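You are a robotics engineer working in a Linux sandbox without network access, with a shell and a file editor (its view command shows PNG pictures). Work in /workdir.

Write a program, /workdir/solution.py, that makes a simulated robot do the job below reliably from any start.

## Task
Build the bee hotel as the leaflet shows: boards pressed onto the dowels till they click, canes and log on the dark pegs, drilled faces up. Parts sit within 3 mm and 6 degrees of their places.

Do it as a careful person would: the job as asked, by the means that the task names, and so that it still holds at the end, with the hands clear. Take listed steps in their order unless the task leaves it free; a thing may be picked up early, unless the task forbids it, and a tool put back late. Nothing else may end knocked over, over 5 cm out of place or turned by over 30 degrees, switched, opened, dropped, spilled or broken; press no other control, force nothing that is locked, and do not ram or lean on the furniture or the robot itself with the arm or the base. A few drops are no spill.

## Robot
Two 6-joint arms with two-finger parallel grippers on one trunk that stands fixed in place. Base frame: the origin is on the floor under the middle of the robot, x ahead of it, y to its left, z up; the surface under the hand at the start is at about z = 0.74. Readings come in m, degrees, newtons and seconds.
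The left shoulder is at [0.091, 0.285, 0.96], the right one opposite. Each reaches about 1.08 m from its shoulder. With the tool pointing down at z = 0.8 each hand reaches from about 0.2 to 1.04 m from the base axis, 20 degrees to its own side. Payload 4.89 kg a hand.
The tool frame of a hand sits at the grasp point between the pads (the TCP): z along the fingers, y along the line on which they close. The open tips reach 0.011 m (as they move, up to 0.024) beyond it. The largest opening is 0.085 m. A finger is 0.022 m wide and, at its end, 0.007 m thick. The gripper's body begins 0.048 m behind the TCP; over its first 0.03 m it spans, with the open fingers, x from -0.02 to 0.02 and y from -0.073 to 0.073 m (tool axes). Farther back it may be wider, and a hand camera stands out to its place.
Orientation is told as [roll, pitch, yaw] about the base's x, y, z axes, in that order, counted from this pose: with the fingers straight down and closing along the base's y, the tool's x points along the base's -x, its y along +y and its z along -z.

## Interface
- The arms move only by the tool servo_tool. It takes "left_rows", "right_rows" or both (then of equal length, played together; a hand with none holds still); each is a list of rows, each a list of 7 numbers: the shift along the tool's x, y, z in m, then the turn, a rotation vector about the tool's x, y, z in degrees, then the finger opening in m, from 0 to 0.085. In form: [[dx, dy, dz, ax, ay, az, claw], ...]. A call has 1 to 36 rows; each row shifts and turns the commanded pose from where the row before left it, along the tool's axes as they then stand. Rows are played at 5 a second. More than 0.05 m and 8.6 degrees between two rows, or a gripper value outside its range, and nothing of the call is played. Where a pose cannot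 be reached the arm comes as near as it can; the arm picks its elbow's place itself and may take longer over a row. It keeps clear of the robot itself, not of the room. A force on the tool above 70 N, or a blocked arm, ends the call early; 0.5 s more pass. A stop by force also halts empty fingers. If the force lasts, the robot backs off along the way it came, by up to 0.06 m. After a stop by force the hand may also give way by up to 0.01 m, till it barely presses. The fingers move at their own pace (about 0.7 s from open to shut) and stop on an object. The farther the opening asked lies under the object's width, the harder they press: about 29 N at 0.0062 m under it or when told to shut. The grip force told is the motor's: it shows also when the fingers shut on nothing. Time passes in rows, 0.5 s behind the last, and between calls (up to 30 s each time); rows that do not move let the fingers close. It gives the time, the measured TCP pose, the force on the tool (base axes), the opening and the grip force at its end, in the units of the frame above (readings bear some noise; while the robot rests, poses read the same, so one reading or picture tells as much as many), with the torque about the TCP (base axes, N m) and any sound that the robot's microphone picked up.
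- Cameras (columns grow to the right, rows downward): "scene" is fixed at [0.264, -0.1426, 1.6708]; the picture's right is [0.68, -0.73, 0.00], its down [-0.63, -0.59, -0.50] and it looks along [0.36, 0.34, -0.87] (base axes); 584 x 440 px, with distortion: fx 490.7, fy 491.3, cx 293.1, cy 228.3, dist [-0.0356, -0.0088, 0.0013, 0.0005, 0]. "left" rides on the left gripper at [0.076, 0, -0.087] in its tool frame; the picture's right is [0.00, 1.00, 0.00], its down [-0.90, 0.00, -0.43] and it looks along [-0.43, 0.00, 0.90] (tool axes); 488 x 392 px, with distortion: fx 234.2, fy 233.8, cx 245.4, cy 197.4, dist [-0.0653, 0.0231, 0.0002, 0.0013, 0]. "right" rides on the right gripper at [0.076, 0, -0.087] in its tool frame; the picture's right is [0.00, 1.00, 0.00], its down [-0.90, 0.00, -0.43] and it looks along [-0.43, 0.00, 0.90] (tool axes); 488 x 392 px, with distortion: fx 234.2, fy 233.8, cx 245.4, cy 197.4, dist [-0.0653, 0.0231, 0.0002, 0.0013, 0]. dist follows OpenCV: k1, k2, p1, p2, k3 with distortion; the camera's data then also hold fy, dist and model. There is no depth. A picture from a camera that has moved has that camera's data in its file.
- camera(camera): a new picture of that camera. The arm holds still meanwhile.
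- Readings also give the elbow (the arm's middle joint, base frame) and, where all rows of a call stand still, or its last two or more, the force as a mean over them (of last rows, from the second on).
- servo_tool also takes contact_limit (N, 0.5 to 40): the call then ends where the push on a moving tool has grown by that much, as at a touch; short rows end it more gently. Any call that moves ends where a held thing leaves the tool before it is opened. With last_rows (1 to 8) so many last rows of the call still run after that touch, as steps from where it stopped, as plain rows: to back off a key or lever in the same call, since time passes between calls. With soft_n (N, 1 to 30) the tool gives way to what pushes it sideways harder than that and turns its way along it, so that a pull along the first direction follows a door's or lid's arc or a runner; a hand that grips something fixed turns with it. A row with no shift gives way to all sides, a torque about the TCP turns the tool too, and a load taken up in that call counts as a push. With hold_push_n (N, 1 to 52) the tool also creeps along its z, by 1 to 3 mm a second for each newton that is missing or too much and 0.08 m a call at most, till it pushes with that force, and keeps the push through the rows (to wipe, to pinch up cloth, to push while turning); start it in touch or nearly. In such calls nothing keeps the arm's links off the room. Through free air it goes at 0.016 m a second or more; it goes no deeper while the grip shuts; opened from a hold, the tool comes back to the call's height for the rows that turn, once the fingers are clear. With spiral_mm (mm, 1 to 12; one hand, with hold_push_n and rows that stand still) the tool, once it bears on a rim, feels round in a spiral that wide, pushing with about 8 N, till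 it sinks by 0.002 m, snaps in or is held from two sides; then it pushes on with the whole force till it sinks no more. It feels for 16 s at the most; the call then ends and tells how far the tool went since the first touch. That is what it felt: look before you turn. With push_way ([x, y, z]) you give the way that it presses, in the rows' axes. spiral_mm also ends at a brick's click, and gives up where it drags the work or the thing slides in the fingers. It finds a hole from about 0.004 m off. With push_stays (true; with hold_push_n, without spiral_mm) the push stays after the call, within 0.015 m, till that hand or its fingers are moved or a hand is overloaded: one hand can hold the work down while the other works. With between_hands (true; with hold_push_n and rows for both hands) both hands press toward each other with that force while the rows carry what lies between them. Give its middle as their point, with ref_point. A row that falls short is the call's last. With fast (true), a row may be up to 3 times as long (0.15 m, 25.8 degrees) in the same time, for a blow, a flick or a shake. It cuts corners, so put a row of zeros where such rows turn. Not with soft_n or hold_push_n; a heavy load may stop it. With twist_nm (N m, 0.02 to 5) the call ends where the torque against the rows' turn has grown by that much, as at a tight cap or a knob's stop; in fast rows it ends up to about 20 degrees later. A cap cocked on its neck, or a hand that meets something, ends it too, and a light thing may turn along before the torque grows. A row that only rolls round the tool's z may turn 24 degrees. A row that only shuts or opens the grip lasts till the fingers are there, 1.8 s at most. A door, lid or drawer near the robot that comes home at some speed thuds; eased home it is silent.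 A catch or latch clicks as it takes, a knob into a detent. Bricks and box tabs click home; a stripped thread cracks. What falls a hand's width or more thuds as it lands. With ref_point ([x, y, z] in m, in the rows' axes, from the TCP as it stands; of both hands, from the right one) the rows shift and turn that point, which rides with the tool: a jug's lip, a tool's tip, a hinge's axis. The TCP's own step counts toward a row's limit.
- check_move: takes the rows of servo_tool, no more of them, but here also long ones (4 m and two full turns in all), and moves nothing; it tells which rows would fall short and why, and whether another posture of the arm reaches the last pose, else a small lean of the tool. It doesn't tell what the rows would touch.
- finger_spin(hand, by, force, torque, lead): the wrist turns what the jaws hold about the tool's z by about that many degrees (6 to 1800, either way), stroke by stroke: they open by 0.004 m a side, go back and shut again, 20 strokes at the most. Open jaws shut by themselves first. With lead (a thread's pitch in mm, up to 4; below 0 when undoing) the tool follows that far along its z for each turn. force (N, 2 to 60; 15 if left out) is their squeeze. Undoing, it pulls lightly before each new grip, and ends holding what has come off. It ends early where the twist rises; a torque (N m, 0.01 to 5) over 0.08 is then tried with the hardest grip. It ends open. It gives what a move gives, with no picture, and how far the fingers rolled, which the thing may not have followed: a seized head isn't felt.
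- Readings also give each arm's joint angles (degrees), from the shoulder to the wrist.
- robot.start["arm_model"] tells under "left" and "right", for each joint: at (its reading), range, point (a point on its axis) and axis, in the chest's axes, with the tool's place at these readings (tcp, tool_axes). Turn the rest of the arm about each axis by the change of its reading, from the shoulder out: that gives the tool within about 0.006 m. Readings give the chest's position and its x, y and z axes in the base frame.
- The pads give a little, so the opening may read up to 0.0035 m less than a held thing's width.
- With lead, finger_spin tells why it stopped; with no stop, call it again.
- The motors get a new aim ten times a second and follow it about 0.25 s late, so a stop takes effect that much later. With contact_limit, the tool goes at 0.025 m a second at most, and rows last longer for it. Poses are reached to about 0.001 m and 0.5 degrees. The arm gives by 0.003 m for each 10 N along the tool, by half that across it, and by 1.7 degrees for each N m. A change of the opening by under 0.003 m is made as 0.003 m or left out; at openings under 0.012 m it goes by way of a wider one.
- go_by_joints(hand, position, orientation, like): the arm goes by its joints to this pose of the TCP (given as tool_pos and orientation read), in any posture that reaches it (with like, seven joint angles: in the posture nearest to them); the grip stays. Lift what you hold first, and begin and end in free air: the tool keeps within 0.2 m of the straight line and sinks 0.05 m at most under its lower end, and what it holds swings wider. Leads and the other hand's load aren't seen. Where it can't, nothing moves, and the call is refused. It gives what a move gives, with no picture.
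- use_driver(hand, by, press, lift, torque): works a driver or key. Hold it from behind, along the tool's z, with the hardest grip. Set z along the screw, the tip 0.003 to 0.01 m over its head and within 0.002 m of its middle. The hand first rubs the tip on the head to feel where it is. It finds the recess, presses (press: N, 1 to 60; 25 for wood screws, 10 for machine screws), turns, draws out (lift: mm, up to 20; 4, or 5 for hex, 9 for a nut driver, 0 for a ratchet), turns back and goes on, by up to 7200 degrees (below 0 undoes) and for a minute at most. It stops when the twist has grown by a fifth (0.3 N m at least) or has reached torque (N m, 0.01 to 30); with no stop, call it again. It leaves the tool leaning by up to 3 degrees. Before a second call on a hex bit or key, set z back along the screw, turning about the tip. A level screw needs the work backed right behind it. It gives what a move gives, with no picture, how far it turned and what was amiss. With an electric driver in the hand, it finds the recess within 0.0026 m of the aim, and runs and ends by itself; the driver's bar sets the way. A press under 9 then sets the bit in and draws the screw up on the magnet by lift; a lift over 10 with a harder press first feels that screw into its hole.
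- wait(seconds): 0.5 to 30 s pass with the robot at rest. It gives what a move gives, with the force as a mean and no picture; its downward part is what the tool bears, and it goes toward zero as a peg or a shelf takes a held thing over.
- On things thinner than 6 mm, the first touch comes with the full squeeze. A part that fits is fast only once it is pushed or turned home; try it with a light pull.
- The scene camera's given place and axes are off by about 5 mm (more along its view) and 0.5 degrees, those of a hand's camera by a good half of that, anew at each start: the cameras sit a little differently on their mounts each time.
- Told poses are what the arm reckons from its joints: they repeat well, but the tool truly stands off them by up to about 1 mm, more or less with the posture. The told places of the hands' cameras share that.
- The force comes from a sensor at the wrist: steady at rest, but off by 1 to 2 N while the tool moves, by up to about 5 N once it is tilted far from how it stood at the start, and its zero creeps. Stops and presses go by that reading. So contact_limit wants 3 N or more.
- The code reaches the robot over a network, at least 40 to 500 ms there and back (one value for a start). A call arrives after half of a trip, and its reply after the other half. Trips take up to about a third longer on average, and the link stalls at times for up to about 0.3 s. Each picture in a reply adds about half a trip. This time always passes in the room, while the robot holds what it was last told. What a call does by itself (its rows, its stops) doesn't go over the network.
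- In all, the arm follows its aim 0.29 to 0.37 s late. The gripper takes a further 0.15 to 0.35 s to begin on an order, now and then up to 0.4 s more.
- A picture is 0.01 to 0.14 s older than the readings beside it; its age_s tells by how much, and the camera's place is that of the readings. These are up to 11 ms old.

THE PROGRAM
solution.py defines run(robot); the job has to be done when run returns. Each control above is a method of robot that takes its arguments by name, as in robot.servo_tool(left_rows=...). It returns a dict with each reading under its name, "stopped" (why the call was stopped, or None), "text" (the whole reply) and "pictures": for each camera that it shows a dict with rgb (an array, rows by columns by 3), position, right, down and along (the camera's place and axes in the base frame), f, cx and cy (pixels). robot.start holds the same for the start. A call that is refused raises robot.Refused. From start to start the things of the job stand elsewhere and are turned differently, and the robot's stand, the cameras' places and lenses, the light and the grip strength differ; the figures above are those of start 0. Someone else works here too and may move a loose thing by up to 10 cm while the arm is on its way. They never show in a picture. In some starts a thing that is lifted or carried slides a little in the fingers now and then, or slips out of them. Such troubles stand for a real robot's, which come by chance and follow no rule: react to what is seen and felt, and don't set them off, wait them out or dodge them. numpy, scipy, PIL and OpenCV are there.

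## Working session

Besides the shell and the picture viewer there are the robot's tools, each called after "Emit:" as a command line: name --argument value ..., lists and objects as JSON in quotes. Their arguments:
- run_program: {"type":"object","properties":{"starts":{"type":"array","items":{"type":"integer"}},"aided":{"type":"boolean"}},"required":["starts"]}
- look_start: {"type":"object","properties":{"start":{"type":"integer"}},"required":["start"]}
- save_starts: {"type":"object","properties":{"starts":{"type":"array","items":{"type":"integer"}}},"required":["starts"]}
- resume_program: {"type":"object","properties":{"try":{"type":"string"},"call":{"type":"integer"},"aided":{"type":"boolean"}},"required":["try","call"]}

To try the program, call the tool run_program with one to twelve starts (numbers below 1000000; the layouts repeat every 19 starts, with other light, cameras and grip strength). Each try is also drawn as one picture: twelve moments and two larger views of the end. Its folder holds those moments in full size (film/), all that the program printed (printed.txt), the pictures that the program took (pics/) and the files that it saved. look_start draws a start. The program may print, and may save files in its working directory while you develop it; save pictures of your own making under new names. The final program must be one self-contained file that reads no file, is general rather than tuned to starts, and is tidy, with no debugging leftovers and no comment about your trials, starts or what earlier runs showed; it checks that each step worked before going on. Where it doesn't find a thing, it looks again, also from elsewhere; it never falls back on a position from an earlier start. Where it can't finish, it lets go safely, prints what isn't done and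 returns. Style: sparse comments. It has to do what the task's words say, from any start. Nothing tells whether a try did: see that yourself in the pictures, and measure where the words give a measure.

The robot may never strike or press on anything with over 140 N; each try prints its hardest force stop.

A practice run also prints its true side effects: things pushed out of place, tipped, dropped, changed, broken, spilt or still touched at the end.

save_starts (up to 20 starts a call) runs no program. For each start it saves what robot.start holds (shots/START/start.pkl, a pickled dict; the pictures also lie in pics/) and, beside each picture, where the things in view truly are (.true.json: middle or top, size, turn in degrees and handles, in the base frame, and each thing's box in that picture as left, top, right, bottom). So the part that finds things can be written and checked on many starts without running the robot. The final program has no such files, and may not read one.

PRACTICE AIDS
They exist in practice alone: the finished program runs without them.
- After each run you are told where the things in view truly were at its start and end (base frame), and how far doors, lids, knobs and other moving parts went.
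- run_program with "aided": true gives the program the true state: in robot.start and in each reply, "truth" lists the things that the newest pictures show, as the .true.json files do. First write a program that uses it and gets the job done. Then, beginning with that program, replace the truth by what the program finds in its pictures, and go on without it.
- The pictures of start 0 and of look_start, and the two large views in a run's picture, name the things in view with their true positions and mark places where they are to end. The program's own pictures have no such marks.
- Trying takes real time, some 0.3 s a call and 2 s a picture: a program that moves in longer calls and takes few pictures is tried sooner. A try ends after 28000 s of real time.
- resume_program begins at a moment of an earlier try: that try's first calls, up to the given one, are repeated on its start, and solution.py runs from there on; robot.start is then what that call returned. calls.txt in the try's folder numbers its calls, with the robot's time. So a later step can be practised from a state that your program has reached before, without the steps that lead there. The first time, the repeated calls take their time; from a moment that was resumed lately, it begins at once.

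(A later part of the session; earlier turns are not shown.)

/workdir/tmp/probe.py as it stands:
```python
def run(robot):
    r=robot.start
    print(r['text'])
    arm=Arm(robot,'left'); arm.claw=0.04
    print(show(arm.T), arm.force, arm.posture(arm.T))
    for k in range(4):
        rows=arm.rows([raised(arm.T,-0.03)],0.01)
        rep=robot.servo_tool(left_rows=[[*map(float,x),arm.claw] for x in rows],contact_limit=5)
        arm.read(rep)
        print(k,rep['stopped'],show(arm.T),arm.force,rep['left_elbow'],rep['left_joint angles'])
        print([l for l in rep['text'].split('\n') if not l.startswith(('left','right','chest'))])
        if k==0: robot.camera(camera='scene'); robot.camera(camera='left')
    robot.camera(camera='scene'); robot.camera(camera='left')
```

Emit:
run_program --starts '[0,1,2,3,4,12,13,14,15,16,17,18]'

```text
start 0: the program ran to its end; ended at 252 s after 144 calls; force stops 0; side effects: none; picture: runs/038_start0/film.png
truly, at the start (base frame, m): back board middle [0.677, 0.279, 0.796], turned -78.0 degrees; cross board middle [0.701, 0.496, 0.783], turned -108.0 degrees; cross board middle [0.758, 0.478, 0.783], turned -108.0 degrees; cross board middle [0.815, 0.459, 0.783], turned -108.0 degrees; side board middle [0.723, 0.13, 0.783], turned -85.0 degrees; roof board middle [0.576, 0.649, 0.798], turned -108.0 degrees; side board middle [0.728, 0.07, 0.783], turned -85.0 degrees; roof board middle [0.639, 0.629, 0.798], turned -108.0 degrees; drilled block middle [0.831, 0.256, 0.782], turned -16.0 degrees; drilled block middle [0.516, 0.133, 0.782], turned -164.0 degrees; drilled log middle [0.592, 0.094, 0.782], turned -152.0 degrees; bamboo cane middle [0.617, -0.03, 0.794], turned -99.0 degrees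; bamboo cane middle [0.61, -0.078, 0.794], turned -99.0 degrees; bamboo cane middle [0.603, -0.125, 0.794], turned -99.0 degrees; bamboo cane middle [0.665, -0.037, 0.794], turned -99.0 degrees; bamboo cane middle [0.658, -0.085, 0.794], turned -99.0 degrees
truly, at the end (base frame, m): back board middle [0.677, 0.279, 0.796], turned -78.0 degrees; cross board middle [0.701, 0.496, 0.783], turned -108.0 degrees; cross board middle [0.758, 0.478, 0.783], turned -108.0 degrees; cross board middle [0.815, 0.459, 0.783], turned -108.0 degrees; side board middle [0.723, 0.13, 0.783], turned -85.0 degrees; roof board middle [0.576, 0.649, 0.798], turned -108.0 degrees; side board middle [0.728, 0.07, 0.783], turned -85.0 degrees; roof board middle [0.639, 0.629, 0.798], turned -108.0 degrees; drilled block middle [0.831, 0.256, 0.782], turned -16.0 degrees; drilled block middle [0.516, 0.133, 0.782], turned -164.0 degrees; drilled log middle [0.592, 0.094, 0.782], turned -152.0 degrees; bamboo cane middle [0.617, -0.03, 0.794], turned -99.0 degrees; bamboo cane middle [0.61, -0.078, 0.794], turned -99.0 degrees; bamboo cane middle [0.603, -0.125, 0.794], turned -99.0 degrees; bamboo cane middle [0.665, -0.037, 0.794], turned -99.0 degrees; bamboo cane middle [0.658, -0.085, 0.794], turned -99.0 degrees
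14 7 []

start 1: the program crashed; ended at 87 s after 83 calls; force stops 0; side effects: none; picture: runs/038_start1/film.png
truly, at the start (base frame, m): back board middle [0.832, 0.268, 0.796], turned 4.0 degrees; cross board middle [0.615, 0.428, 0.783], turned -89.0 degrees; cross board middle [0.675, 0.43, 0.783], turned -89.0 degrees; cross board middle [0.735, 0.431, 0.783], turned -89.0 degrees; side board middle [0.704, 0.107, 0.783], turned -78.0 degrees; roof board middle [0.774, 0.595, 0.798], turned -128.0 degrees; side board middle [0.716, 0.048, 0.783], turned -78.0 degrees; roof board middle [0.826, 0.554, 0.798], turned -128.0 degrees; drilled block middle [0.921, 0.035, 0.782], turned 62.0 degrees; drilled block middle [0.644, -0.031, 0.782], turned -50.0 degrees; drilled log middle [0.669, 0.284, 0.782], turned -135.0 degrees; bamboo cane middle [0.732, -0.034, 0.794], turned -101.0 degrees; bamboo cane middle [0.723, -0.081, 0.794], turned -101.0 degrees; bamboo cane middle [0.713, -0.128, 0.794], turned -101.0 degrees; bamboo cane middle [0.779, -0.043, 0.794], turned -101.0 degrees; bamboo cane middle [0.77, -0.09, 0.794], turned -101.0 degrees
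truly, at the end (base frame, m): back board middle [0.832, 0.268, 0.796], turned 4.0 degrees; cross board middle [0.615, 0.428, 0.783], turned -89.0 degrees; cross board middle [0.675, 0.43, 0.783], turned -89.0 degrees; cross board middle [0.735, 0.431, 0.783], turned -89.0 degrees; side board middle [0.704, 0.107, 0.783], turned -78.0 degrees; roof board middle [0.774, 0.595, 0.798], turned -128.0 degrees; side board middle [0.716, 0.048, 0.783], turned -78.0 degrees; roof board middle [0.826, 0.554, 0.798], turned -128.0 degrees; drilled block middle [0.921, 0.035, 0.782], turned 62.0 degrees; drilled block middle [0.644, -0.031, 0.782], turned -50.0 degrees; drilled log middle [0.669, 0.284, 0.782], turned -135.0 degrees; bamboo cane middle [0.732, -0.034, 0.794], turned -101.0 degrees; bamboo cane middle [0.723, -0.081, 0.794], turned -101.0 degrees; bamboo cane middle [0.713, -0.128, 0.794], turned -101.0 degrees; bamboo cane middle [0.779, -0.043, 0.794], turned -101.0 degrees; bamboo cane middle [0.77, -0.09, 0.794], turned -101.0 degrees
Traceback (most recent call last):
  File "solution.py", line 1829, in run
    arm.claw=0.04; job.travel(arm,before); arm.lower(T); arm.go(raised(arm.T,0.03),pace=0.008); arm.go(arm.above(arm.T)); arm.fly(arm.rest)
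                                                                                                                          ~~~~~~~^^^^^^^^^^
  File "solution.py", line 970, in fly
    self.go(*way)
    ~~~~~~~^^^^^^
  File "solution.py", line 961, in go
    raise Trouble(f"the {self.name} hand did not get where it should: {stopped}")
<run_path>.Trouble: the left hand did not get where it should: None

During handling of the above exception, another exception occurred:

Traceback (most recent call last):
  File "solution.py", line 1831, in run
    note('TROUBLE',e); bad.append((round(y,3),arm.name)); arm.move(raised(arm.T,0.1),pace=0.01); arm.fly(arm.rest)
                                                                                                 ~~~~~~~^^^^^^^^^^
  File "solution.py", line 970, in fly
    self.go(*way)
    ~~~~~~~^^^^^^
  File "solution.py", line 961, in go
    raise Trouble(f"the {self.name} hand did not get where it should: {stopped}")
<run_path>.Trouble: the left hand did not get where it should: None

start 2: the program crashed; ended at 77 s after 81 calls; force stops 0; side effects: none; picture: runs/038_start2/film.png
truly, at the start (base frame, m): back board middle [0.819, 0.183, 0.796], turned 102.0 degrees; cross board middle [0.699, 0.377, 0.783], turned -98.0 degrees; cross board middle [0.758, 0.369, 0.783], turned -98.0 degrees; cross board middle [0.818, 0.361, 0.783], turned -98.0 degrees; side board middle [0.73, 0.045, 0.783], turned -91.0 degrees; roof board middle [0.613, 0.543, 0.798], turned -88.0 degrees; side board middle [0.729, -0.015, 0.783], turned -91.0 degrees; roof board middle [0.679, 0.545, 0.798], turned -88.0 degrees; drilled block middle [0.622, 0.165, 0.782], turned -150.0 degrees; drilled block middle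 [0.815, -0.282, 0.782], turned 160.0 degrees; drilled log middle [0.628, -0.09, 0.782], turned 136.0 degrees; bamboo cane middle [0.695, -0.102, 0.794], turned -91.0 degrees; bamboo cane middle [0.694, -0.15, 0.794], turned -91.0 degrees; bamboo cane middle [0.693, -0.198, 0.794], turned -91.0 degrees; bamboo cane middle [0.743, -0.103, 0.794], turned -91.0 degrees; bamboo cane middle [0.742, -0.151, 0.794], turned -91.0 degrees
truly, at the end (base frame, m): back board middle [0.819, 0.183, 0.796], turned 102.0 degrees; cross board middle [0.699, 0.377, 0.783], turned -98.0 degrees; cross board middle [0.758, 0.369, 0.783], turned -98.0 degrees; cross board middle [0.818, 0.361, 0.783], turned -98.0 degrees; side board middle [0.73, 0.045, 0.783], turned -91.0 degrees; roof board middle [0.613, 0.543, 0.798], turned -88.0 degrees; side board middle [0.729, -0.015, 0.783], turned -91.0 degrees; roof board middle [0.679, 0.545, 0.798], turned -88.0 degrees; drilled block middle [0.622, 0.165, 0.782], turned -150.0 degrees; drilled block middle [0.815, -0.282, 0.782], turned 160.0 degrees; drilled log middle [0.628, -0.09, 0.782], turned 136.0 degrees; bamboo cane middle [0.695, -0.102, 0.794], turned -91.0 degrees; bamboo cane middle [0.694, -0.15, 0.794], turned -91.0 degrees; bamboo cane middle [0.693, -0.198, 0.794], turned -91.0 degrees; bamboo cane middle [0.743, -0.103, 0.794], turned -91.0 degrees; bamboo cane middle [0.742, -0.151, 0.794], turned -91.0 degrees
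Traceback (most recent call last):
  File "solution.py", line 1829, in run
    arm.claw=0.04; job.travel(arm,before); arm.lower(T); arm.go(raised(arm.T,0.03),pace=0.008); arm.go(arm.above(arm.T)); arm.fly(arm.rest)
                                                                                                                          ~~~~~~~^^^^^^^^^^
  File "solution.py", line 970, in fly
    self.go(*way)
    ~~~~~~~^^^^^^
  File "solution.py", line 961, in go
    raise Trouble(f"the {self.name} hand did not get where it should: {stopped}")
<run_path>.Trouble: the left hand did not get where it should: None

During handling of the above exception, another exception occurred:

Traceback (most recent call last):
  File "solution.py", line 1831, in run
    note('TROUBLE',e); bad.append((round(y,3),arm.name)); arm.move(raised(arm.T,0.1),pace=0.01); arm.fly(arm.rest)
                                                                                                 ~~~~~~~^^^^^^^^^^
  File "solution.py", line 970, in fly
    self.go(*way)
    ~~~~~~~^^^^^^
  File "solution.py", line 961, in go
    raise Trouble(f"the {self.name} hand did not get where it should: {stopped}")
<run_path>.Trouble: the left hand did not get where it should: None

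start 3: the program ran to its end; ended at 268 s after 143 calls; force stops 0; side effects: none; picture: runs/038_start3/film.png
truly, at the start (base frame, m): back board middle [0.689, 0.326, 0.796], turned 79.0 degrees; cross board middle [0.682, 0.498, 0.783], turned -95.0 degrees; cross board middle [0.742, 0.493, 0.783], turned -95.0 degrees; cross board middle [0.802, 0.488, 0.783], turned -95.0 degrees; side board middle [0.757, 0.168, 0.783], turned -97.0 degrees; roof board middle [0.79, 0.643, 0.798], turned -96.0 degrees; side board middle [0.75, 0.109, 0.783], turned -97.0 degrees; roof board middle [0.856, 0.636, 0.798], turned -96.0 degrees; drilled block middle [0.874, 0.285, 0.782], turned -167.0 degrees; drilled block middle [0.617, 0.094, 0.782], turned -103.0 degrees; drilled log middle [0.556, -0.047, 0.782], turned -127.0 degrees; bamboo cane middle [0.729, -0.028, 0.794], turned -97.0 degrees; bamboo cane middle [0.723, -0.075, 0.794], turned -97.0 degrees; bamboo cane middle [0.718, -0.123, 0.794], turned -97.0 degrees; bamboo cane middle [0.777, -0.033, 0.794], turned -97.0 degrees; bamboo cane middle [0.771, -0.081, 0.794], turned -97.0 degrees
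truly, at the end (base frame, m): back board middle [0.689, 0.326, 0.796], turned 79.0 degrees; cross board middle [0.682, 0.498, 0.783], turned -95.0 degrees; cross board middle [0.742, 0.493, 0.783], turned -95.0 degrees; cross board middle [0.802, 0.488, 0.783], turned -95.0 degrees; side board middle [0.757, 0.168, 0.783], turned -97.0 degrees; roof board middle [0.79, 0.643, 0.798], turned -96.0 degrees; side board middle [0.75, 0.109, 0.783], turned -97.0 degrees; roof board middle [0.856, 0.636, 0.798], turned -96.0 degrees; drilled block middle [0.874, 0.285, 0.782], turned -167.0 degrees; drilled block middle [0.617, 0.094, 0.782], turned -103.0 degrees; drilled log middle [0.556, -0.047, 0.782], turned -127.0 degrees; bamboo cane middle [0.729, -0.028, 0.794], turned -97.0 degrees; bamboo cane middle [0.723, -0.075, 0.794], turned -97.0 degrees; bamboo cane middle [0.718, -0.123, 0.794], turned -97.0 degrees; bamboo cane middle [0.777, -0.033, 0.794], turned -97.0 degrees; bamboo cane middle [0.771, -0.081, 0.794], turned -97.0 degrees
14 7 []

start 4: the program crashed; ended at 81 s after 81 calls; force stops 0; side effects: none; picture: runs/038_start4/film.png
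truly, at the start (base frame, m): back board middle [0.627, 0.146, 0.796], turned 150.0 degrees; cross board middle [0.785, 0.373, 0.783], turned -69.0 degrees; cross board middle [0.842, 0.395, 0.783], turned -69.0 degrees; cross board middle [0.898, 0.416, 0.783], turned -69.0 degrees; side board middle [0.811, 0.126, 0.783], turned -83.0 degrees; roof board middle [0.651, 0.569, 0.798], turned -76.0 degrees; side board middle [0.818, 0.067, 0.783], turned -83.0 degrees; roof board middle [0.715, 0.585, 0.798], turned -76.0 degrees; drilled block middle [0.583, -0.154, 0.782], turned 12.0 degrees; drilled block middle [0.808, -0.261, 0.782], turned 110.0 degrees; drilled log middle [1.015, -0.011, 0.782], turned 136.0 degrees; bamboo cane middle [0.68, -0.03, 0.794], turned -105.0 degrees; bamboo cane middle [0.668, -0.077, 0.794], turned -105.0 degrees; bamboo cane middle [0.655, -0.123, 0.794], turned -105.0 degrees; bamboo cane middle [0.726, -0.043, 0.794], turned -105.0 degrees; bamboo cane middle [0.714, -0.089, 0.794], turned -105.0 degrees
truly, at the end (base frame, m): back board middle [0.627, 0.146, 0.796], turned 150.0 degrees; cross board middle [0.785, 0.373, 0.783], turned -69.0 degrees; cross board middle [0.842, 0.395, 0.783], turned -69.0 degrees; cross board middle [0.898, 0.416, 0.783], turned -69.0 degrees; side board middle [0.811, 0.126, 0.783], turned -83.0 degrees; roof board middle [0.651, 0.569, 0.798], turned -76.0 degrees; side board middle [0.818, 0.067, 0.783], turned -83.0 degrees; roof board middle [0.715, 0.585, 0.798], turned -76.0 degrees; drilled block middle [0.583, -0.154, 0.782], turned 12.0 degrees; drilled block middle [0.808, -0.261, 0.782], turned 110.0 degrees; drilled log middle [1.015, -0.011, 0.782], turned 136.0 degrees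; bamboo cane middle [0.68, -0.03, 0.794], turned -105.0 degrees; bamboo cane middle [0.668, -0.077, 0.794], turned -105.0 degrees; bamboo cane middle [0.655, -0.123, 0.794], turned -105.0 degrees; bamboo cane middle [0.726, -0.043, 0.794], turned -105.0 degrees; bamboo cane middle [0.714, -0.089, 0.794], turned -105.0 degrees
Traceback (most recent call last):
  File "solution.py", line 1829, in run
    arm.claw=0.04; job.travel(arm,before); arm.lower(T); arm.go(raised(arm.T,0.03),pace=0.008); arm.go(arm.above(arm.T)); arm.fly(arm.rest)
                                                                                                                          ~~~~~~~^^^^^^^^^^
  File "solution.py", line 970, in fly
    self.go(*way)
    ~~~~~~~^^^^^^
  File "solution.py", line 961, in go
    raise Trouble(f"the {self.name} hand did not get where it should: {stopped}")
<run_path>.Trouble: the left hand did not get where it should: None

During handling of the above exception, another exception occurred:

Traceback (most recent call last):
  File "solution.py", line 1831, in run
    note('TROUBLE',e); bad.append((round(y,3),arm.name)); arm.move(raised(arm.T,0.1),pace=0.01); arm.fly(arm.rest)
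                                                                                                 ~~~~~~~^^^^^^^^^^
  File "solution.py", line 970, in fly
    self.go(*way)
    ~~~~~~~^^^^^^
  File "solution.py", line 961, in go
    raise Trouble(f"the {self.name} hand did not get where it should: {stopped}")
<run_path>.Trouble: the left hand did not get where it should: None

start 12: the program crashed; ended at 178 s after 112 calls; force stops 0; side effects: none; picture: runs/038_start12/film.png
truly, at the start (base frame, m): back board middle [0.761, 0.197, 0.796], turned -117.0 degrees; cross board middle [0.824, 0.39, 0.783], turned -97.0 degrees; cross board middle [0.883, 0.383, 0.783], turned -97.0 degrees; cross board middle [0.943, 0.376, 0.783], turned -97.0 degrees; side board middle [0.905, 0.04, 0.783], turned -81.0 degrees; roof board middle [0.664, 0.438, 0.798], turned -119.0 degrees; side board middle [0.914, -0.019, 0.783], turned -81.0 degrees; roof board middle [0.722, 0.406, 0.798], turned -119.0 degrees; drilled block middle [0.682, -0.014, 0.782], turned 114.0 degrees; drilled block middle [0.805, 0.015, 0.782], turned -108.0 degrees; drilled log middle [0.672, -0.173, 0.782], turned -119.0 degrees; bamboo cane middle [0.796, -0.102, 0.794], turned -102.0 degrees; bamboo cane middle [0.786, -0.149, 0.794], turned -102.0 degrees; bamboo cane middle [0.777, -0.196, 0.794], turned -102.0 degrees; bamboo cane middle [0.843, -0.112, 0.794], turned -102.0 degrees; bamboo cane middle [0.833, -0.159, 0.794], turned -102.0 degrees
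truly, at the end (base frame, m): back board middle [0.761, 0.197, 0.796], turned -117.0 degrees; cross board middle [0.824, 0.39, 0.783], turned -97.0 degrees; cross board middle [0.883, 0.383, 0.783], turned -97.0 degrees; cross board middle [0.943, 0.376, 0.783], turned -97.0 degrees; side board middle [0.905, 0.04, 0.783], turned -81.0 degrees; roof board middle [0.664, 0.438, 0.798], turned -119.0 degrees; side board middle [0.914, -0.019, 0.783], turned -81.0 degrees; roof board middle [0.722, 0.406, 0.798], turned -119.0 degrees; drilled block middle [0.682, -0.014, 0.782], turned 114.0 degrees; drilled block middle [0.805, 0.015, 0.782], turned -108.0 degrees; drilled log middle [0.672, -0.173, 0.782], turned -119.0 degrees; bamboo cane middle [0.796, -0.102, 0.794], turned -102.0 degrees; bamboo cane middle [0.786, -0.149, 0.794], turned -102.0 degrees; bamboo cane middle [0.777, -0.196, 0.794], turned -102.0 degrees; bamboo cane middle [0.843, -0.112, 0.794], turned -102.0 degrees; bamboo cane middle [0.833, -0.159, 0.794], turned -102.0 degrees
Traceback (most recent call last):
  File "solution.py", line 1829, in run
    arm.claw=0.04; job.travel(arm,before); arm.lower(T); arm.go(raised(arm.T,0.03),pace=0.008); arm.go(arm.above(arm.T)); arm.fly(arm.rest)
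                                                                                                                          ~~~~~~~^^^^^^^^^^
  File "solution.py", line 970, in fly
    self.go(*way)
    ~~~~~~~^^^^^^
  File "solution.py", line 961, in go
    raise Trouble(f"the {self.name} hand did not get where it should: {stopped}")
<run_path>.Trouble: the left hand did not get where it should: None

During handling of the above exception, another exception occurred:

Traceback (most recent call last):
  File "solution.py", line 1831, in run
    note('TROUBLE',e); bad.append((round(y,3),arm.name)); arm.move(raised(arm.T,0.1),pace=0.01); arm.fly(arm.rest)
                                                                                                 ~~~~~~~^^^^^^^^^^
  File "solution.py", line 970, in fly
    self.go(*way)
    ~~~~~~~^^^^^^
  File "solution.py", line 961, in go
    raise Trouble(f"the {self.name} hand did not get where it should: {stopped}")
<run_path>.Trouble: the left hand did not get where it should: None

start 13: the program ran to its end; ended at 54 s after 70 calls; force stops 0; side effects: none; picture: runs/038_start13/film.png
truly, at the start (base frame, m): back board middle [0.667, 0.104, 0.796], turned -92.0 degrees; cross board middle [0.591, 0.255, 0.783], turned -88.0 degrees; cross board middle [0.651, 0.257, 0.783], turned -88.0 degrees; cross board middle [0.711, 0.259, 0.783], turned -88.0 degrees; side board middle [0.668, -0.075, 0.783], turned -109.0 degrees; roof board middle [0.755, 0.437, 0.798], turned -117.0 degrees; side board middle [0.649, -0.132, 0.783], turned -109.0 degrees; roof board middle [0.813, 0.407, 0.798], turned -117.0 degrees; drilled block middle [0.525, 0.145, 0.782], turned 77.0 degrees; drilled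 block middle [0.537, -0.226, 0.782], turned 72.0 degrees; drilled log middle [0.846, -0.203, 0.782], turned 148.0 degrees; bamboo cane middle [0.652, -0.207, 0.794], turned -88.0 degrees; bamboo cane middle [0.654, -0.255, 0.794], turned -88.0 degrees; bamboo cane middle [0.655, -0.303, 0.794], turned -88.0 degrees; bamboo cane middle [0.7, -0.206, 0.794], turned -88.0 degrees; bamboo cane middle [0.702, -0.254, 0.794], turned -88.0 degrees
truly, at the end (base frame, m): back board middle [0.667, 0.104, 0.796], turned -92.0 degrees; cross board middle [0.591, 0.255, 0.783], turned -88.0 degrees; cross board middle [0.651, 0.257, 0.783], turned -88.0 degrees; cross board middle [0.711, 0.259, 0.783], turned -88.0 degrees; side board middle [0.668, -0.075, 0.783], turned -109.0 degrees; roof board middle [0.755, 0.437, 0.798], turned -117.0 degrees; side board middle [0.649, -0.132, 0.783], turned -109.0 degrees; roof board middle [0.813, 0.407, 0.798], turned -117.0 degrees; drilled block middle [0.525, 0.145, 0.782], turned 77.0 degrees; drilled block middle [0.537, -0.226, 0.782], turned 72.0 degrees; drilled log middle [0.846, -0.203, 0.782], turned 148.0 degrees; bamboo cane middle [0.652, -0.207, 0.794], turned -88.0 degrees; bamboo cane middle [0.654, -0.255, 0.794], turned -88.0 degrees; bamboo cane middle [0.655, -0.303, 0.794], turned -88.0 degrees; bamboo cane middle [0.7, -0.206, 0.794], turned -88.0 degrees; bamboo cane middle [0.702, -0.254, 0.794], turned -88.0 degrees
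0 0 []

start 14: the program crashed; ended at 73 s after 79 calls; force stops 0; side effects: none; picture: runs/038_start14/film.png
truly, at the start (base frame, m): back board middle [0.802, 0.191, 0.796], turned -101.0 degrees; cross board middle [0.601, 0.382, 0.783], turned -98.0 degrees; cross board middle [0.66, 0.373, 0.783], turned -98.0 degrees; cross board middle [0.719, 0.364, 0.783], turned -98.0 degrees; side board middle [0.798, 0.054, 0.783], turned -90.0 degrees; roof board middle [0.803, 0.566, 0.798], turned -118.0 degrees; side board middle [0.798, -0.006, 0.783], turned -90.0 degrees; roof board middle [0.861, 0.535, 0.798], turned -118.0 degrees; drilled block middle [0.628, 0.116, 0.782], turned -29.0 degrees; drilled block middle [0.637, 0.216, 0.782], turned 85.0 degrees; drilled log middle [0.592, -0.099, 0.782], turned 99.0 degrees; bamboo cane middle [0.744, -0.13, 0.794], turned -72.0 degrees; bamboo cane middle [0.759, -0.175, 0.794], turned -72.0 degrees; bamboo cane middle [0.774, -0.221, 0.794], turned -72.0 degrees; bamboo cane middle [0.79, -0.115, 0.794], turned -72.0 degrees; bamboo cane middle [0.805, -0.16, 0.794], turned -72.0 degrees
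truly, at the end (base frame, m): back board middle [0.802, 0.191, 0.796], turned -101.0 degrees; cross board middle [0.601, 0.382, 0.783], turned -98.0 degrees; cross board middle [0.66, 0.373, 0.783], turned -98.0 degrees; cross board middle [0.719, 0.364, 0.783], turned -98.0 degrees; side board middle [0.798, 0.054, 0.783], turned -90.0 degrees; roof board middle [0.803, 0.566, 0.798], turned -118.0 degrees; side board middle [0.798, -0.006, 0.783], turned -90.0 degrees; roof board middle [0.861, 0.535, 0.798], turned -118.0 degrees; drilled block middle [0.628, 0.116, 0.782], turned -29.0 degrees; drilled block middle [0.637, 0.216, 0.782], turned 85.0 degrees; drilled log middle [0.592, -0.099, 0.782], turned 99.0 degrees; bamboo cane middle [0.744, -0.13, 0.794], turned -72.0 degrees; bamboo cane middle [0.759, -0.175, 0.794], turned -72.0 degrees; bamboo cane middle [0.774, -0.221, 0.794], turned -72.0 degrees; bamboo cane middle [0.79, -0.115, 0.794], turned -72.0 degrees; bamboo cane middle [0.805, -0.16, 0.794], turned -72.0 degrees
Traceback (most recent call last):
  File "solution.py", line 1829, in run
    arm.claw=0.04; job.travel(arm,before); arm.lower(T); arm.go(raised(arm.T,0.03),pace=0.008); arm.go(arm.above(arm.T)); arm.fly(arm.rest)
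                                           ~~~~~~~~~^^^
  File "solution.py", line 976, in lower
    raise Trouble(f"the {self.name} hand met something on its way down")
<run_path>.Trouble: the left hand met something on its way down

During handling of the above exception, another exception occurred:

Traceback (most recent call last):
  File "solution.py", line 1831, in run
    note('TROUBLE',e); bad.append((round(y,3),arm.name)); arm.move(raised(arm.T,0.1),pace=0.01); arm.fly(arm.rest)
                                                                                                 ~~~~~~~^^^^^^^^^^
  File "solution.py", line 970, in fly
    self.go(*way)
    ~~~~~~~^^^^^^
  File "solution.py", line 961, in go
    raise Trouble(f"the {self.name} hand did not get where it should: {stopped}")
<run_path>.Trouble: the left hand did not get where it should: None

start 15: the program crashed; ended at 159 s after 107 calls; force stops 0; side effects: none; picture: runs/038_start15/film.png
truly, at the start (base frame, m): back board middle [0.825, 0.219, 0.796], turned -172.0 degrees; cross board middle [0.626, 0.409, 0.783], turned -96.0 degrees; cross board middle [0.686, 0.403, 0.783], turned -96.0 degrees; cross board middle [0.745, 0.397, 0.783], turned -96.0 degrees; side board middle [0.877, 0.073, 0.783], turned -82.0 degrees; roof board middle [0.823, 0.57, 0.798], turned -125.0 degrees; side board middle [0.886, 0.013, 0.783], turned -82.0 degrees; roof board middle [0.877, 0.532, 0.798], turned -125.0 degrees; drilled block middle [0.653, 0.08, 0.782], turned -95.0 degrees; drilled block middle [0.653, 0.255, 0.782], turned -176.0 degrees; drilled log middle [0.642, -0.146, 0.782], turned 102.0 degrees; bamboo cane middle [0.758, -0.099, 0.794], turned -99.0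 degrees; bamboo cane middle [0.751, -0.146, 0.794], turned -99.0 degrees; bamboo cane middle [0.743, -0.193, 0.794], turned -99.0 degrees; bamboo cane middle [0.806, -0.106, 0.794], turned -99.0 degrees; bamboo cane middle [0.798, -0.154, 0.794], turned -99.0 degrees
truly, at the end (base frame, m): back board middle [0.825, 0.219, 0.796], turned -172.0 degrees; cross board middle [0.626, 0.409, 0.783], turned -96.0 degrees; cross board middle [0.686, 0.403, 0.783], turned -96.0 degrees; cross board middle [0.745, 0.397, 0.783], turned -96.0 degrees; side board middle [0.877, 0.073, 0.783], turned -82.0 degrees; roof board middle [0.823, 0.57, 0.798], turned -125.0 degrees; side board middle [0.886, 0.013, 0.783], turned -82.0 degrees; roof board middle [0.877, 0.532, 0.798], turned -125.0 degrees; drilled block middle [0.653, 0.08, 0.782], turned -95.0 degrees; drilled block middle [0.653, 0.255, 0.782], turned -176.0 degrees; drilled log middle [0.642, -0.146, 0.782], turned 102.0 degrees; bamboo cane middle [0.758, -0.099, 0.794], turned -99.0 degrees; bamboo cane middle [0.751, -0.146, 0.794], turned -99.0 degrees; bamboo cane middle [0.743, -0.193, 0.794], turned -99.0 degrees; bamboo cane middle [0.806, -0.106, 0.794], turned -99.0 degrees; bamboo cane middle [0.798, -0.154, 0.794], turned -99.0 degrees
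Traceback (most recent call last):
  File "solution.py", line 1829, in run
    arm.claw=0.04; job.travel(arm,before); arm.lower(T); arm.go(raised(arm.T,0.03),pace=0.008); arm.go(arm.above(arm.T)); arm.fly(arm.rest)
                                                                                                                          ~~~~~~~^^^^^^^^^^
  File "solution.py", line 970, in fly
    self.go(*way)
    ~~~~~~~^^^^^^
  File "solution.py", line 961, in go
    raise Trouble(f"the {self.name} hand did not get where it should: {stopped}")
<run_path>.Trouble: the left hand did not get where it should: None

During handling of the above exception, another exception occurred:

Traceback (most recent call last):
  File "solution.py", line 1831, in run
    note('TROUBLE',e); bad.append((round(y,3),arm.name)); arm.move(raised(arm.T,0.1),pace=0.01); arm.fly(arm.rest)
                                                                                                 ~~~~~~~^^^^^^^^^^
  File "solution.py", line 970, in fly
    self.go(*way)
    ~~~~~~~^^^^^^
  File "solution.py", line 961, in go
    raise Trouble(f"the {self.name} hand did not get where it should: {stopped}")
<run_path>.Trouble: the left hand did not get where it should: None

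start 16: the program crashed; ended at 99 s after 81 calls; force stops 0; side effects: none; picture: runs/038_start16/film.png
truly, at the start (base frame, m): back board middle [0.816, 0.233, 0.796], turned 84.0 degrees; cross board middle [0.714, 0.421, 0.783], turned -89.0 degrees; cross board middle [0.774, 0.422, 0.783], turned -89.0 degrees; cross board middle [0.834, 0.422, 0.783], turned -89.0 degrees; side board middle [0.855, 0.074, 0.783], turned -87.0 degrees; roof board middle [0.739, 0.571, 0.798], turned -109.0 degrees; side board middle [0.858, 0.014, 0.783], turned -87.0 degrees; roof board middle [0.802, 0.55, 0.798], turned -109.0 degrees; drilled block middle [0.641, 0.208, 0.782], turned 82.0 degrees; drilled block middle [0.64, -0.037, 0.782], turned -111.0 degrees; drilled log middle [0.68, 0.067, 0.782], turned 54.0 degrees; bamboo cane middle [0.769, -0.077, 0.794], turned -116.0 degrees; bamboo cane middle [0.747, -0.12, 0.794], turned -116.0 degrees; bamboo cane middle [0.726, -0.163, 0.794], turned -116.0 degrees; bamboo cane middle [0.812, -0.099, 0.794], turned -116.0 degrees; bamboo cane middle [0.79, -0.142, 0.794], turned -116.0 degrees
truly, at the end (base frame, m): back board middle [0.816, 0.233, 0.796], turned 84.0 degrees; cross board middle [0.714, 0.421, 0.783], turned -89.0 degrees; cross board middle [0.774, 0.422, 0.783], turned -89.0 degrees; cross board middle [0.834, 0.422, 0.783], turned -89.0 degrees; side board middle [0.855, 0.074, 0.783], turned -87.0 degrees; roof board middle [0.739, 0.571, 0.798], turned -109.0 degrees; side board middle [0.858, 0.014, 0.783], turned -87.0 degrees; roof board middle [0.802, 0.55, 0.798], turned -109.0 degrees; drilled block middle [0.641, 0.208, 0.782], turned 82.0 degrees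; drilled block middle [0.64, -0.037, 0.782], turned -111.0 degrees; drilled log middle [0.68, 0.067, 0.782], turned 54.0 degrees; bamboo cane middle [0.769, -0.077, 0.794], turned -116.0 degrees; bamboo cane middle [0.747, -0.12, 0.794], turned -116.0 degrees; bamboo cane middle [0.726, -0.163, 0.794], turned -116.0 degrees; bamboo cane middle [0.812, -0.099, 0.794], turned -116.0 degrees; bamboo cane middle [0.79, -0.142, 0.794], turned -116.0 degrees
Traceback (most recent call last):
  File "solution.py", line 1829, in run
    arm.claw=0.04; job.travel(arm,before); arm.lower(T); arm.go(raised(arm.T,0.03),pace=0.008); arm.go(arm.above(arm.T)); arm.fly(arm.rest)
                                                                                                                          ~~~~~~~^^^^^^^^^^
  File "solution.py", line 970, in fly
    self.go(*way)
    ~~~~~~~^^^^^^
  File "solution.py", line 961, in go
    raise Trouble(f"the {self.name} hand did not get where it should: {stopped}")
<run_path>.Trouble: the left hand did not get where it should: None

During handling of the above exception, another exception occurred:

Traceback (most recent call last):
  File "solution.py", line 1831, in run
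    note('TROUBLE',e); bad.append((round(y,3),arm.name)); arm.move(raised(arm.T,0.1),pace=0.01); arm.fly(arm.rest)
                                                                                                 ~~~~~~~^^^^^^^^^^
  File "solution.py", line 970, in fly
    self.go(*way)
    ~~~~~~~^^^^^^
  File "solution.py", line 961, in go
    raise Trouble(f"the {self.name} hand did not get where it should: {stopped}")
<run_path>.Trouble: the left hand did not get where it should: None

start 17: the program crashed; ended at 85 s after 81 calls; force stops 0; side effects: none; picture: runs/038_start17/film.png
truly, at the start (base frame, m): back board middle [0.714, 0.306, 0.796], turned 103.0 degrees; cross board middle [0.704, 0.502, 0.783], turned -98.0 degrees; cross board middle [0.764, 0.494, 0.783], turned -98.0 degrees; cross board middle [0.823, 0.486, 0.783], turned -98.0 degrees; side board middle [0.89, 0.129, 0.783], turned -100.0 degrees; roof board middle [0.701, 0.631, 0.798], turned -91.0 degrees; side board middle [0.879, 0.07, 0.783], turned -100.0 degrees; roof board middle [0.767, 0.629, 0.798], turned -91.0 degrees; drilled block middle [0.729, -0.005, 0.782], turned 75.0 degrees; drilled block middle [0.767, 0.096, 0.782], turned -165.0 degrees; drilled log middle [0.626, -0.117, 0.782], turned -68.0 degrees; bamboo cane middle [0.859, -0.024, 0.794], turned -106.0 degrees; bamboo cane middle [0.846, -0.07, 0.794], turned -106.0 degrees; bamboo cane middle [0.832, -0.116, 0.794], turned -106.0 degrees; bamboo cane middle [0.906, -0.037, 0.794], turned -106.0 degrees; bamboo cane middle [0.892, -0.083, 0.794], turned -106.0 degrees
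truly, at the end (base frame, m): back board middle [0.714, 0.306, 0.796], turned 103.0 degrees; cross board middle [0.704, 0.502, 0.783], turned -98.0 degrees; cross board middle [0.764, 0.494, 0.783], turned -98.0 degrees; cross board middle [0.823, 0.486, 0.783], turned -98.0 degrees; side board middle [0.89, 0.129, 0.783], turned -100.0 degrees; roof board middle [0.701, 0.631, 0.798], turned -91.0 degrees; side board middle [0.879, 0.07, 0.783], turned -100.0 degrees; roof board middle [0.767, 0.629, 0.798], turned -91.0 degrees; drilled block middle [0.729, -0.005, 0.782], turned 75.0 degrees; drilled block middle [0.767, 0.096, 0.782], turned -165.0 degrees; drilled log middle [0.626, -0.117, 0.782], turned -68.0 degrees; bamboo cane middle [0.859, -0.024, 0.794], turned -106.0 degrees; bamboo cane middle [0.846, -0.07, 0.794], turned -106.0 degrees; bamboo cane middle [0.832, -0.116, 0.794], turned -106.0 degrees; bamboo cane middle [0.906, -0.037, 0.794], turned -106.0 degrees; bamboo cane middle [0.892, -0.083, 0.794], turned -106.0 degrees
Traceback (most recent call last):
  File "solution.py", line 1829, in run
    arm.claw=0.04; job.travel(arm,before); arm.lower(T); arm.go(raised(arm.T,0.03),pace=0.008); arm.go(arm.above(arm.T)); arm.fly(arm.rest)
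                                                                                                                          ~~~~~~~^^^^^^^^^^
  File "solution.py", line 970, in fly
    self.go(*way)
    ~~~~~~~^^^^^^
  File "solution.py", line 961, in go
    raise Trouble(f"the {self.name} hand did not get where it should: {stopped}")
<run_path>.Trouble: the left hand did not get where it should: None

During handling of the above exception, another exception occurred:

Traceback (most recent call last):
  File "solution.py", line 1831, in run
    note('TROUBLE',e); bad.append((round(y,3),arm.name)); arm.move(raised(arm.T,0.1),pace=0.01); arm.fly(arm.rest)
                                                                                                 ~~~~~~~^^^^^^^^^^
  File "solution.py", line 970, in fly
    self.go(*way)
    ~~~~~~~^^^^^^
  File "solution.py", line 961, in go
    raise Trouble(f"the {self.name} hand did not get where it should: {stopped}")
<run_path>.Trouble: the left hand did not get where it should: None

start 18: the program crashed; ended at 100 s after 80 calls; force stops 0; side effects: none; picture: runs/038_start18/film.png
truly, at the start (base frame, m): back board middle [0.646, 0.117, 0.796], turned 103.0 degrees; cross board middle [0.801, 0.32, 0.783], turned -75.0 degrees; cross board middle [0.859, 0.335, 0.783], turned -75.0 degrees; cross board middle [0.917, 0.351, 0.783], turned -75.0 degrees; side board middle [0.89, 0.011, 0.783], turned -118.0 degrees; roof board middle [0.64, 0.413, 0.798], turned -123.0 degrees; side board middle [0.862, -0.042, 0.783], turned -118.0 degrees; roof board middle [0.695, 0.377, 0.798], turned -123.0 degrees; drilled block middle [0.81, 0.207, 0.782], turned 157.0 degrees; drilled block middle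 [0.973, -0.312, 0.782], turned -130.0 degrees; drilled log middle [0.658, -0.146, 0.782], turned 116.0 degrees; bamboo cane middle [0.755, -0.122, 0.794], turned -92.0 degrees; bamboo cane middle [0.753, -0.17, 0.794], turned -92.0 degrees; bamboo cane middle [0.752, -0.218, 0.794], turned -92.0 degrees; bamboo cane middle [0.803, -0.124, 0.794], turned -92.0 degrees; bamboo cane middle [0.801, -0.172, 0.794], turned -92.0 degrees
truly, at the end (base frame, m): back board middle [0.646, 0.117, 0.796], turned 103.0 degrees; cross board middle [0.801, 0.32, 0.783], turned -75.0 degrees; cross board middle [0.859, 0.335, 0.783], turned -75.0 degrees; cross board middle [0.917, 0.351, 0.783], turned -75.0 degrees; side board middle [0.89, 0.011, 0.783], turned -118.0 degrees; roof board middle [0.64, 0.413, 0.798], turned -123.0 degrees; side board middle [0.862, -0.042, 0.783], turned -118.0 degrees; roof board middle [0.695, 0.377, 0.798], turned -123.0 degrees; drilled block middle [0.81, 0.207, 0.782], turned 157.0 degrees; drilled block middle [0.973, -0.312, 0.782], turned -130.0 degrees; drilled log middle [0.658, -0.146, 0.782], turned 116.0 degrees; bamboo cane middle [0.755, -0.122, 0.794], turned -92.0 degrees; bamboo cane middle [0.753, -0.17, 0.794], turned -92.0 degrees; bamboo cane middle [0.752, -0.218, 0.794], turned -92.0 degrees; bamboo cane middle [0.803, -0.124, 0.794], turned -92.0 degrees; bamboo cane middle [0.801, -0.172, 0.794], turned -92.0 degrees
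Traceback (most recent call last):
  File "solution.py", line 1829, in run
    arm.claw=0.04; job.travel(arm,before); arm.lower(T); arm.go(raised(arm.T,0.03),pace=0.008); arm.go(arm.above(arm.T)); arm.fly(arm.rest)
                                                                                                                          ~~~~~~~^^^^^^^^^^
  File "solution.py", line 970, in fly
    self.go(*way)
    ~~~~~~~^^^^^^
  File "solution.py", line 961, in go
    raise Trouble(f"the {self.name} hand did not get where it should: {stopped}")
<run_path>.Trouble: the left hand did not get where it should: None

During handling of the above exception, another exception occurred:

Traceback (most recent call last):
  File "solution.py", line 1831, in run
    note('TROUBLE',e); bad.append((round(y,3),arm.name)); arm.move(raised(arm.T,0.1),pace=0.01); arm.fly(arm.rest)
                                                                                                 ~~~~~~~^^^^^^^^^^
  File "solution.py", line 970, in fly
    self.go(*way)
    ~~~~~~~^^^^^^
  File "solution.py", line 961, in go
    raise Trouble(f"the {self.name} hand did not get where it should: {stopped}")
<run_path>.Trouble: the left hand did not get where it should: None
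```

```bash
cd /workdir; for s in 0 1 2 4 12 14 15 16 17 18 13; do echo == $s; cut -c1-330 runs/038_start$s/log.txt | sed "s/np.float64//g; s/'left', /L/g; s/'right', /R/g"; done | head -150
```

```text
== 0
front 0.485 end 0.874
ledges [((0.31), L-60), ((0.34), L-60), ((0.36), L-60), ((0.38), L-60), ((0.41), L-60), ((0.43), L-60), ((0.46), L-60), ((0.48), L-60), ((0.5), L-60), ((0.53), 'left',
try 0.312 left -60 [0.193 0.725 1.225]
try 0.48 left -60 [0.135 0.735 1.236]
try 0.504 left -60 [0.131 0.738 1.233]
try 0.528 left -45 [0.085 0.741 1.237]
try 0.576 left -45 [0.082 0.745 1.233]
try 0.6 left -30 [0.045 0.742 1.237]
try 0.624 left -30 [0.046 0.743 1.236]
== 1
front 0.535 end 0.822
ledges [((0.17), L-60), ((0.19), R45), ((0.22), L-60), ((0.24), L-60), ((0.26), L-60), ((0.29), L-60), ((0.31), L-60), ((0.34), L-60), ((0.36), L-60), ((0.38), 'left'
try 0.168 left -60 [0.338 0.604 1.224]
TROUBLE the left hand did not get where it should: None
== 2
front 0.534 end 0.769
ledges [((0.17), L-60), ((0.19), L-60), ((0.22), L-60), ((0.24), L-60), ((0.26), L-60), ((0.29), L-60), ((0.31), L-60), ((0.34), L-60), ((0.36), L-60), ((0.38), 'right
try 0.168 left -60 [0.338 0.605 1.223]
TROUBLE the left hand did not get where it should: None
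== 4
front 0.53 end 0.821
ledges [((0.17), L-60), ((0.19), L-60), ((0.22), L-60), ((0.24), L-60), ((0.26), L-60), ((0.29), L-60), ((0.31), L-60), ((0.34), L-60), ((0.36), L-60), ((0.38), 'left'
try 0.168 left -60 [0.337 0.608 1.222]
TROUBLE the left hand did not get where it should: None
== 12
front 0.58 end 0.769
ledges [((0.12), R30), ((0.14), R60), ((0.17), R60), ((0.19), R45), ((0.22), L-60), ((0.24), L-60), ((0.26), L-60), ((0.29), L-60), ((0.31), L-60), ((0.34), 'left'
try 0.12 right 30 [ 0.371 -0.141  1.038]
try 0.144 right 60 [ 0.437 -0.239  1.038]
try 0.168 right 60 [ 0.427 -0.22   1.038]
try 0.192 right 45 [ 0.381 -0.152  1.037]
try 0.216 left -60 [0.32  0.612 1.236]
TROUBLE the left hand did not get where it should: None
== 14
front 0.53 end 0.776
ledges [((0.17), L-60), ((0.19), L-60), ((0.22), L-60), ((0.24), L-60), ((0.26), L-60), ((0.29), L-60), ((0.31), L-60), ((0.34), L-60), ((0.36), L-60), ((0.38), 'left'
try 0.168 left -60 [0.337 0.607 1.222]
TROUBLE the left hand met something on its way down
== 15
front 0.583 end 0.826
ledges [((0.12), R60), ((0.14), R60), ((0.17), R60), ((0.19), R45), ((0.22), L-60), ((0.24), L-60), ((0.26), L-60), ((0.29), L-60), ((0.31), L-60), ((0.34), 'left'
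try 0.12 right 60 [ 0.447 -0.261  1.037]
try 0.168 right 60 [ 0.428 -0.221  1.038]
try 0.192 right 45 [ 0.382 -0.153  1.037]
try 0.216 left -60 [0.321 0.61  1.237]
TROUBLE the left hand did not get where it should: None
== 16
front 0.532 end 0.822
ledges [((0.17), L-60), ((0.19), L-60), ((0.22), L-60), ((0.24), L-60), ((0.26), L-60), ((0.29), L-60), ((0.31), L-60), ((0.34), L-60), ((0.36), L-60), ((0.38), 'left'
try 0.168 left -60 [0.337 0.606 1.223]
TROUBLE the left hand did not get where it should: None
== 17
front 0.532 end 0.875
ledges [((0.17), L-60), ((0.19), L-60), ((0.22), L-60), ((0.24), L-60), ((0.26), L-60), ((0.29), L-60), ((0.31), L-60), ((0.34), L-60), ((0.36), L-60), ((0.38), 'left'
try 0.168 left -60 [0.338 0.606 1.223]
TROUBLE the left hand did not get where it should: None
== 18
front 0.53 end 0.728
ledges [((0.17), L-60), ((0.19), L-60), ((0.22), L-60), ((0.24), L-60), ((0.26), R45), ((0.29), R45), ((0.31), R45), ((0.34), R45), ((0.36), R45), ((0.38), 'right
try 0.168 left -60 [0.337 0.608 1.222]
TROUBLE the left hand did not get where it should: None
== 13
front 0.428 end 0.674
ledges []
```

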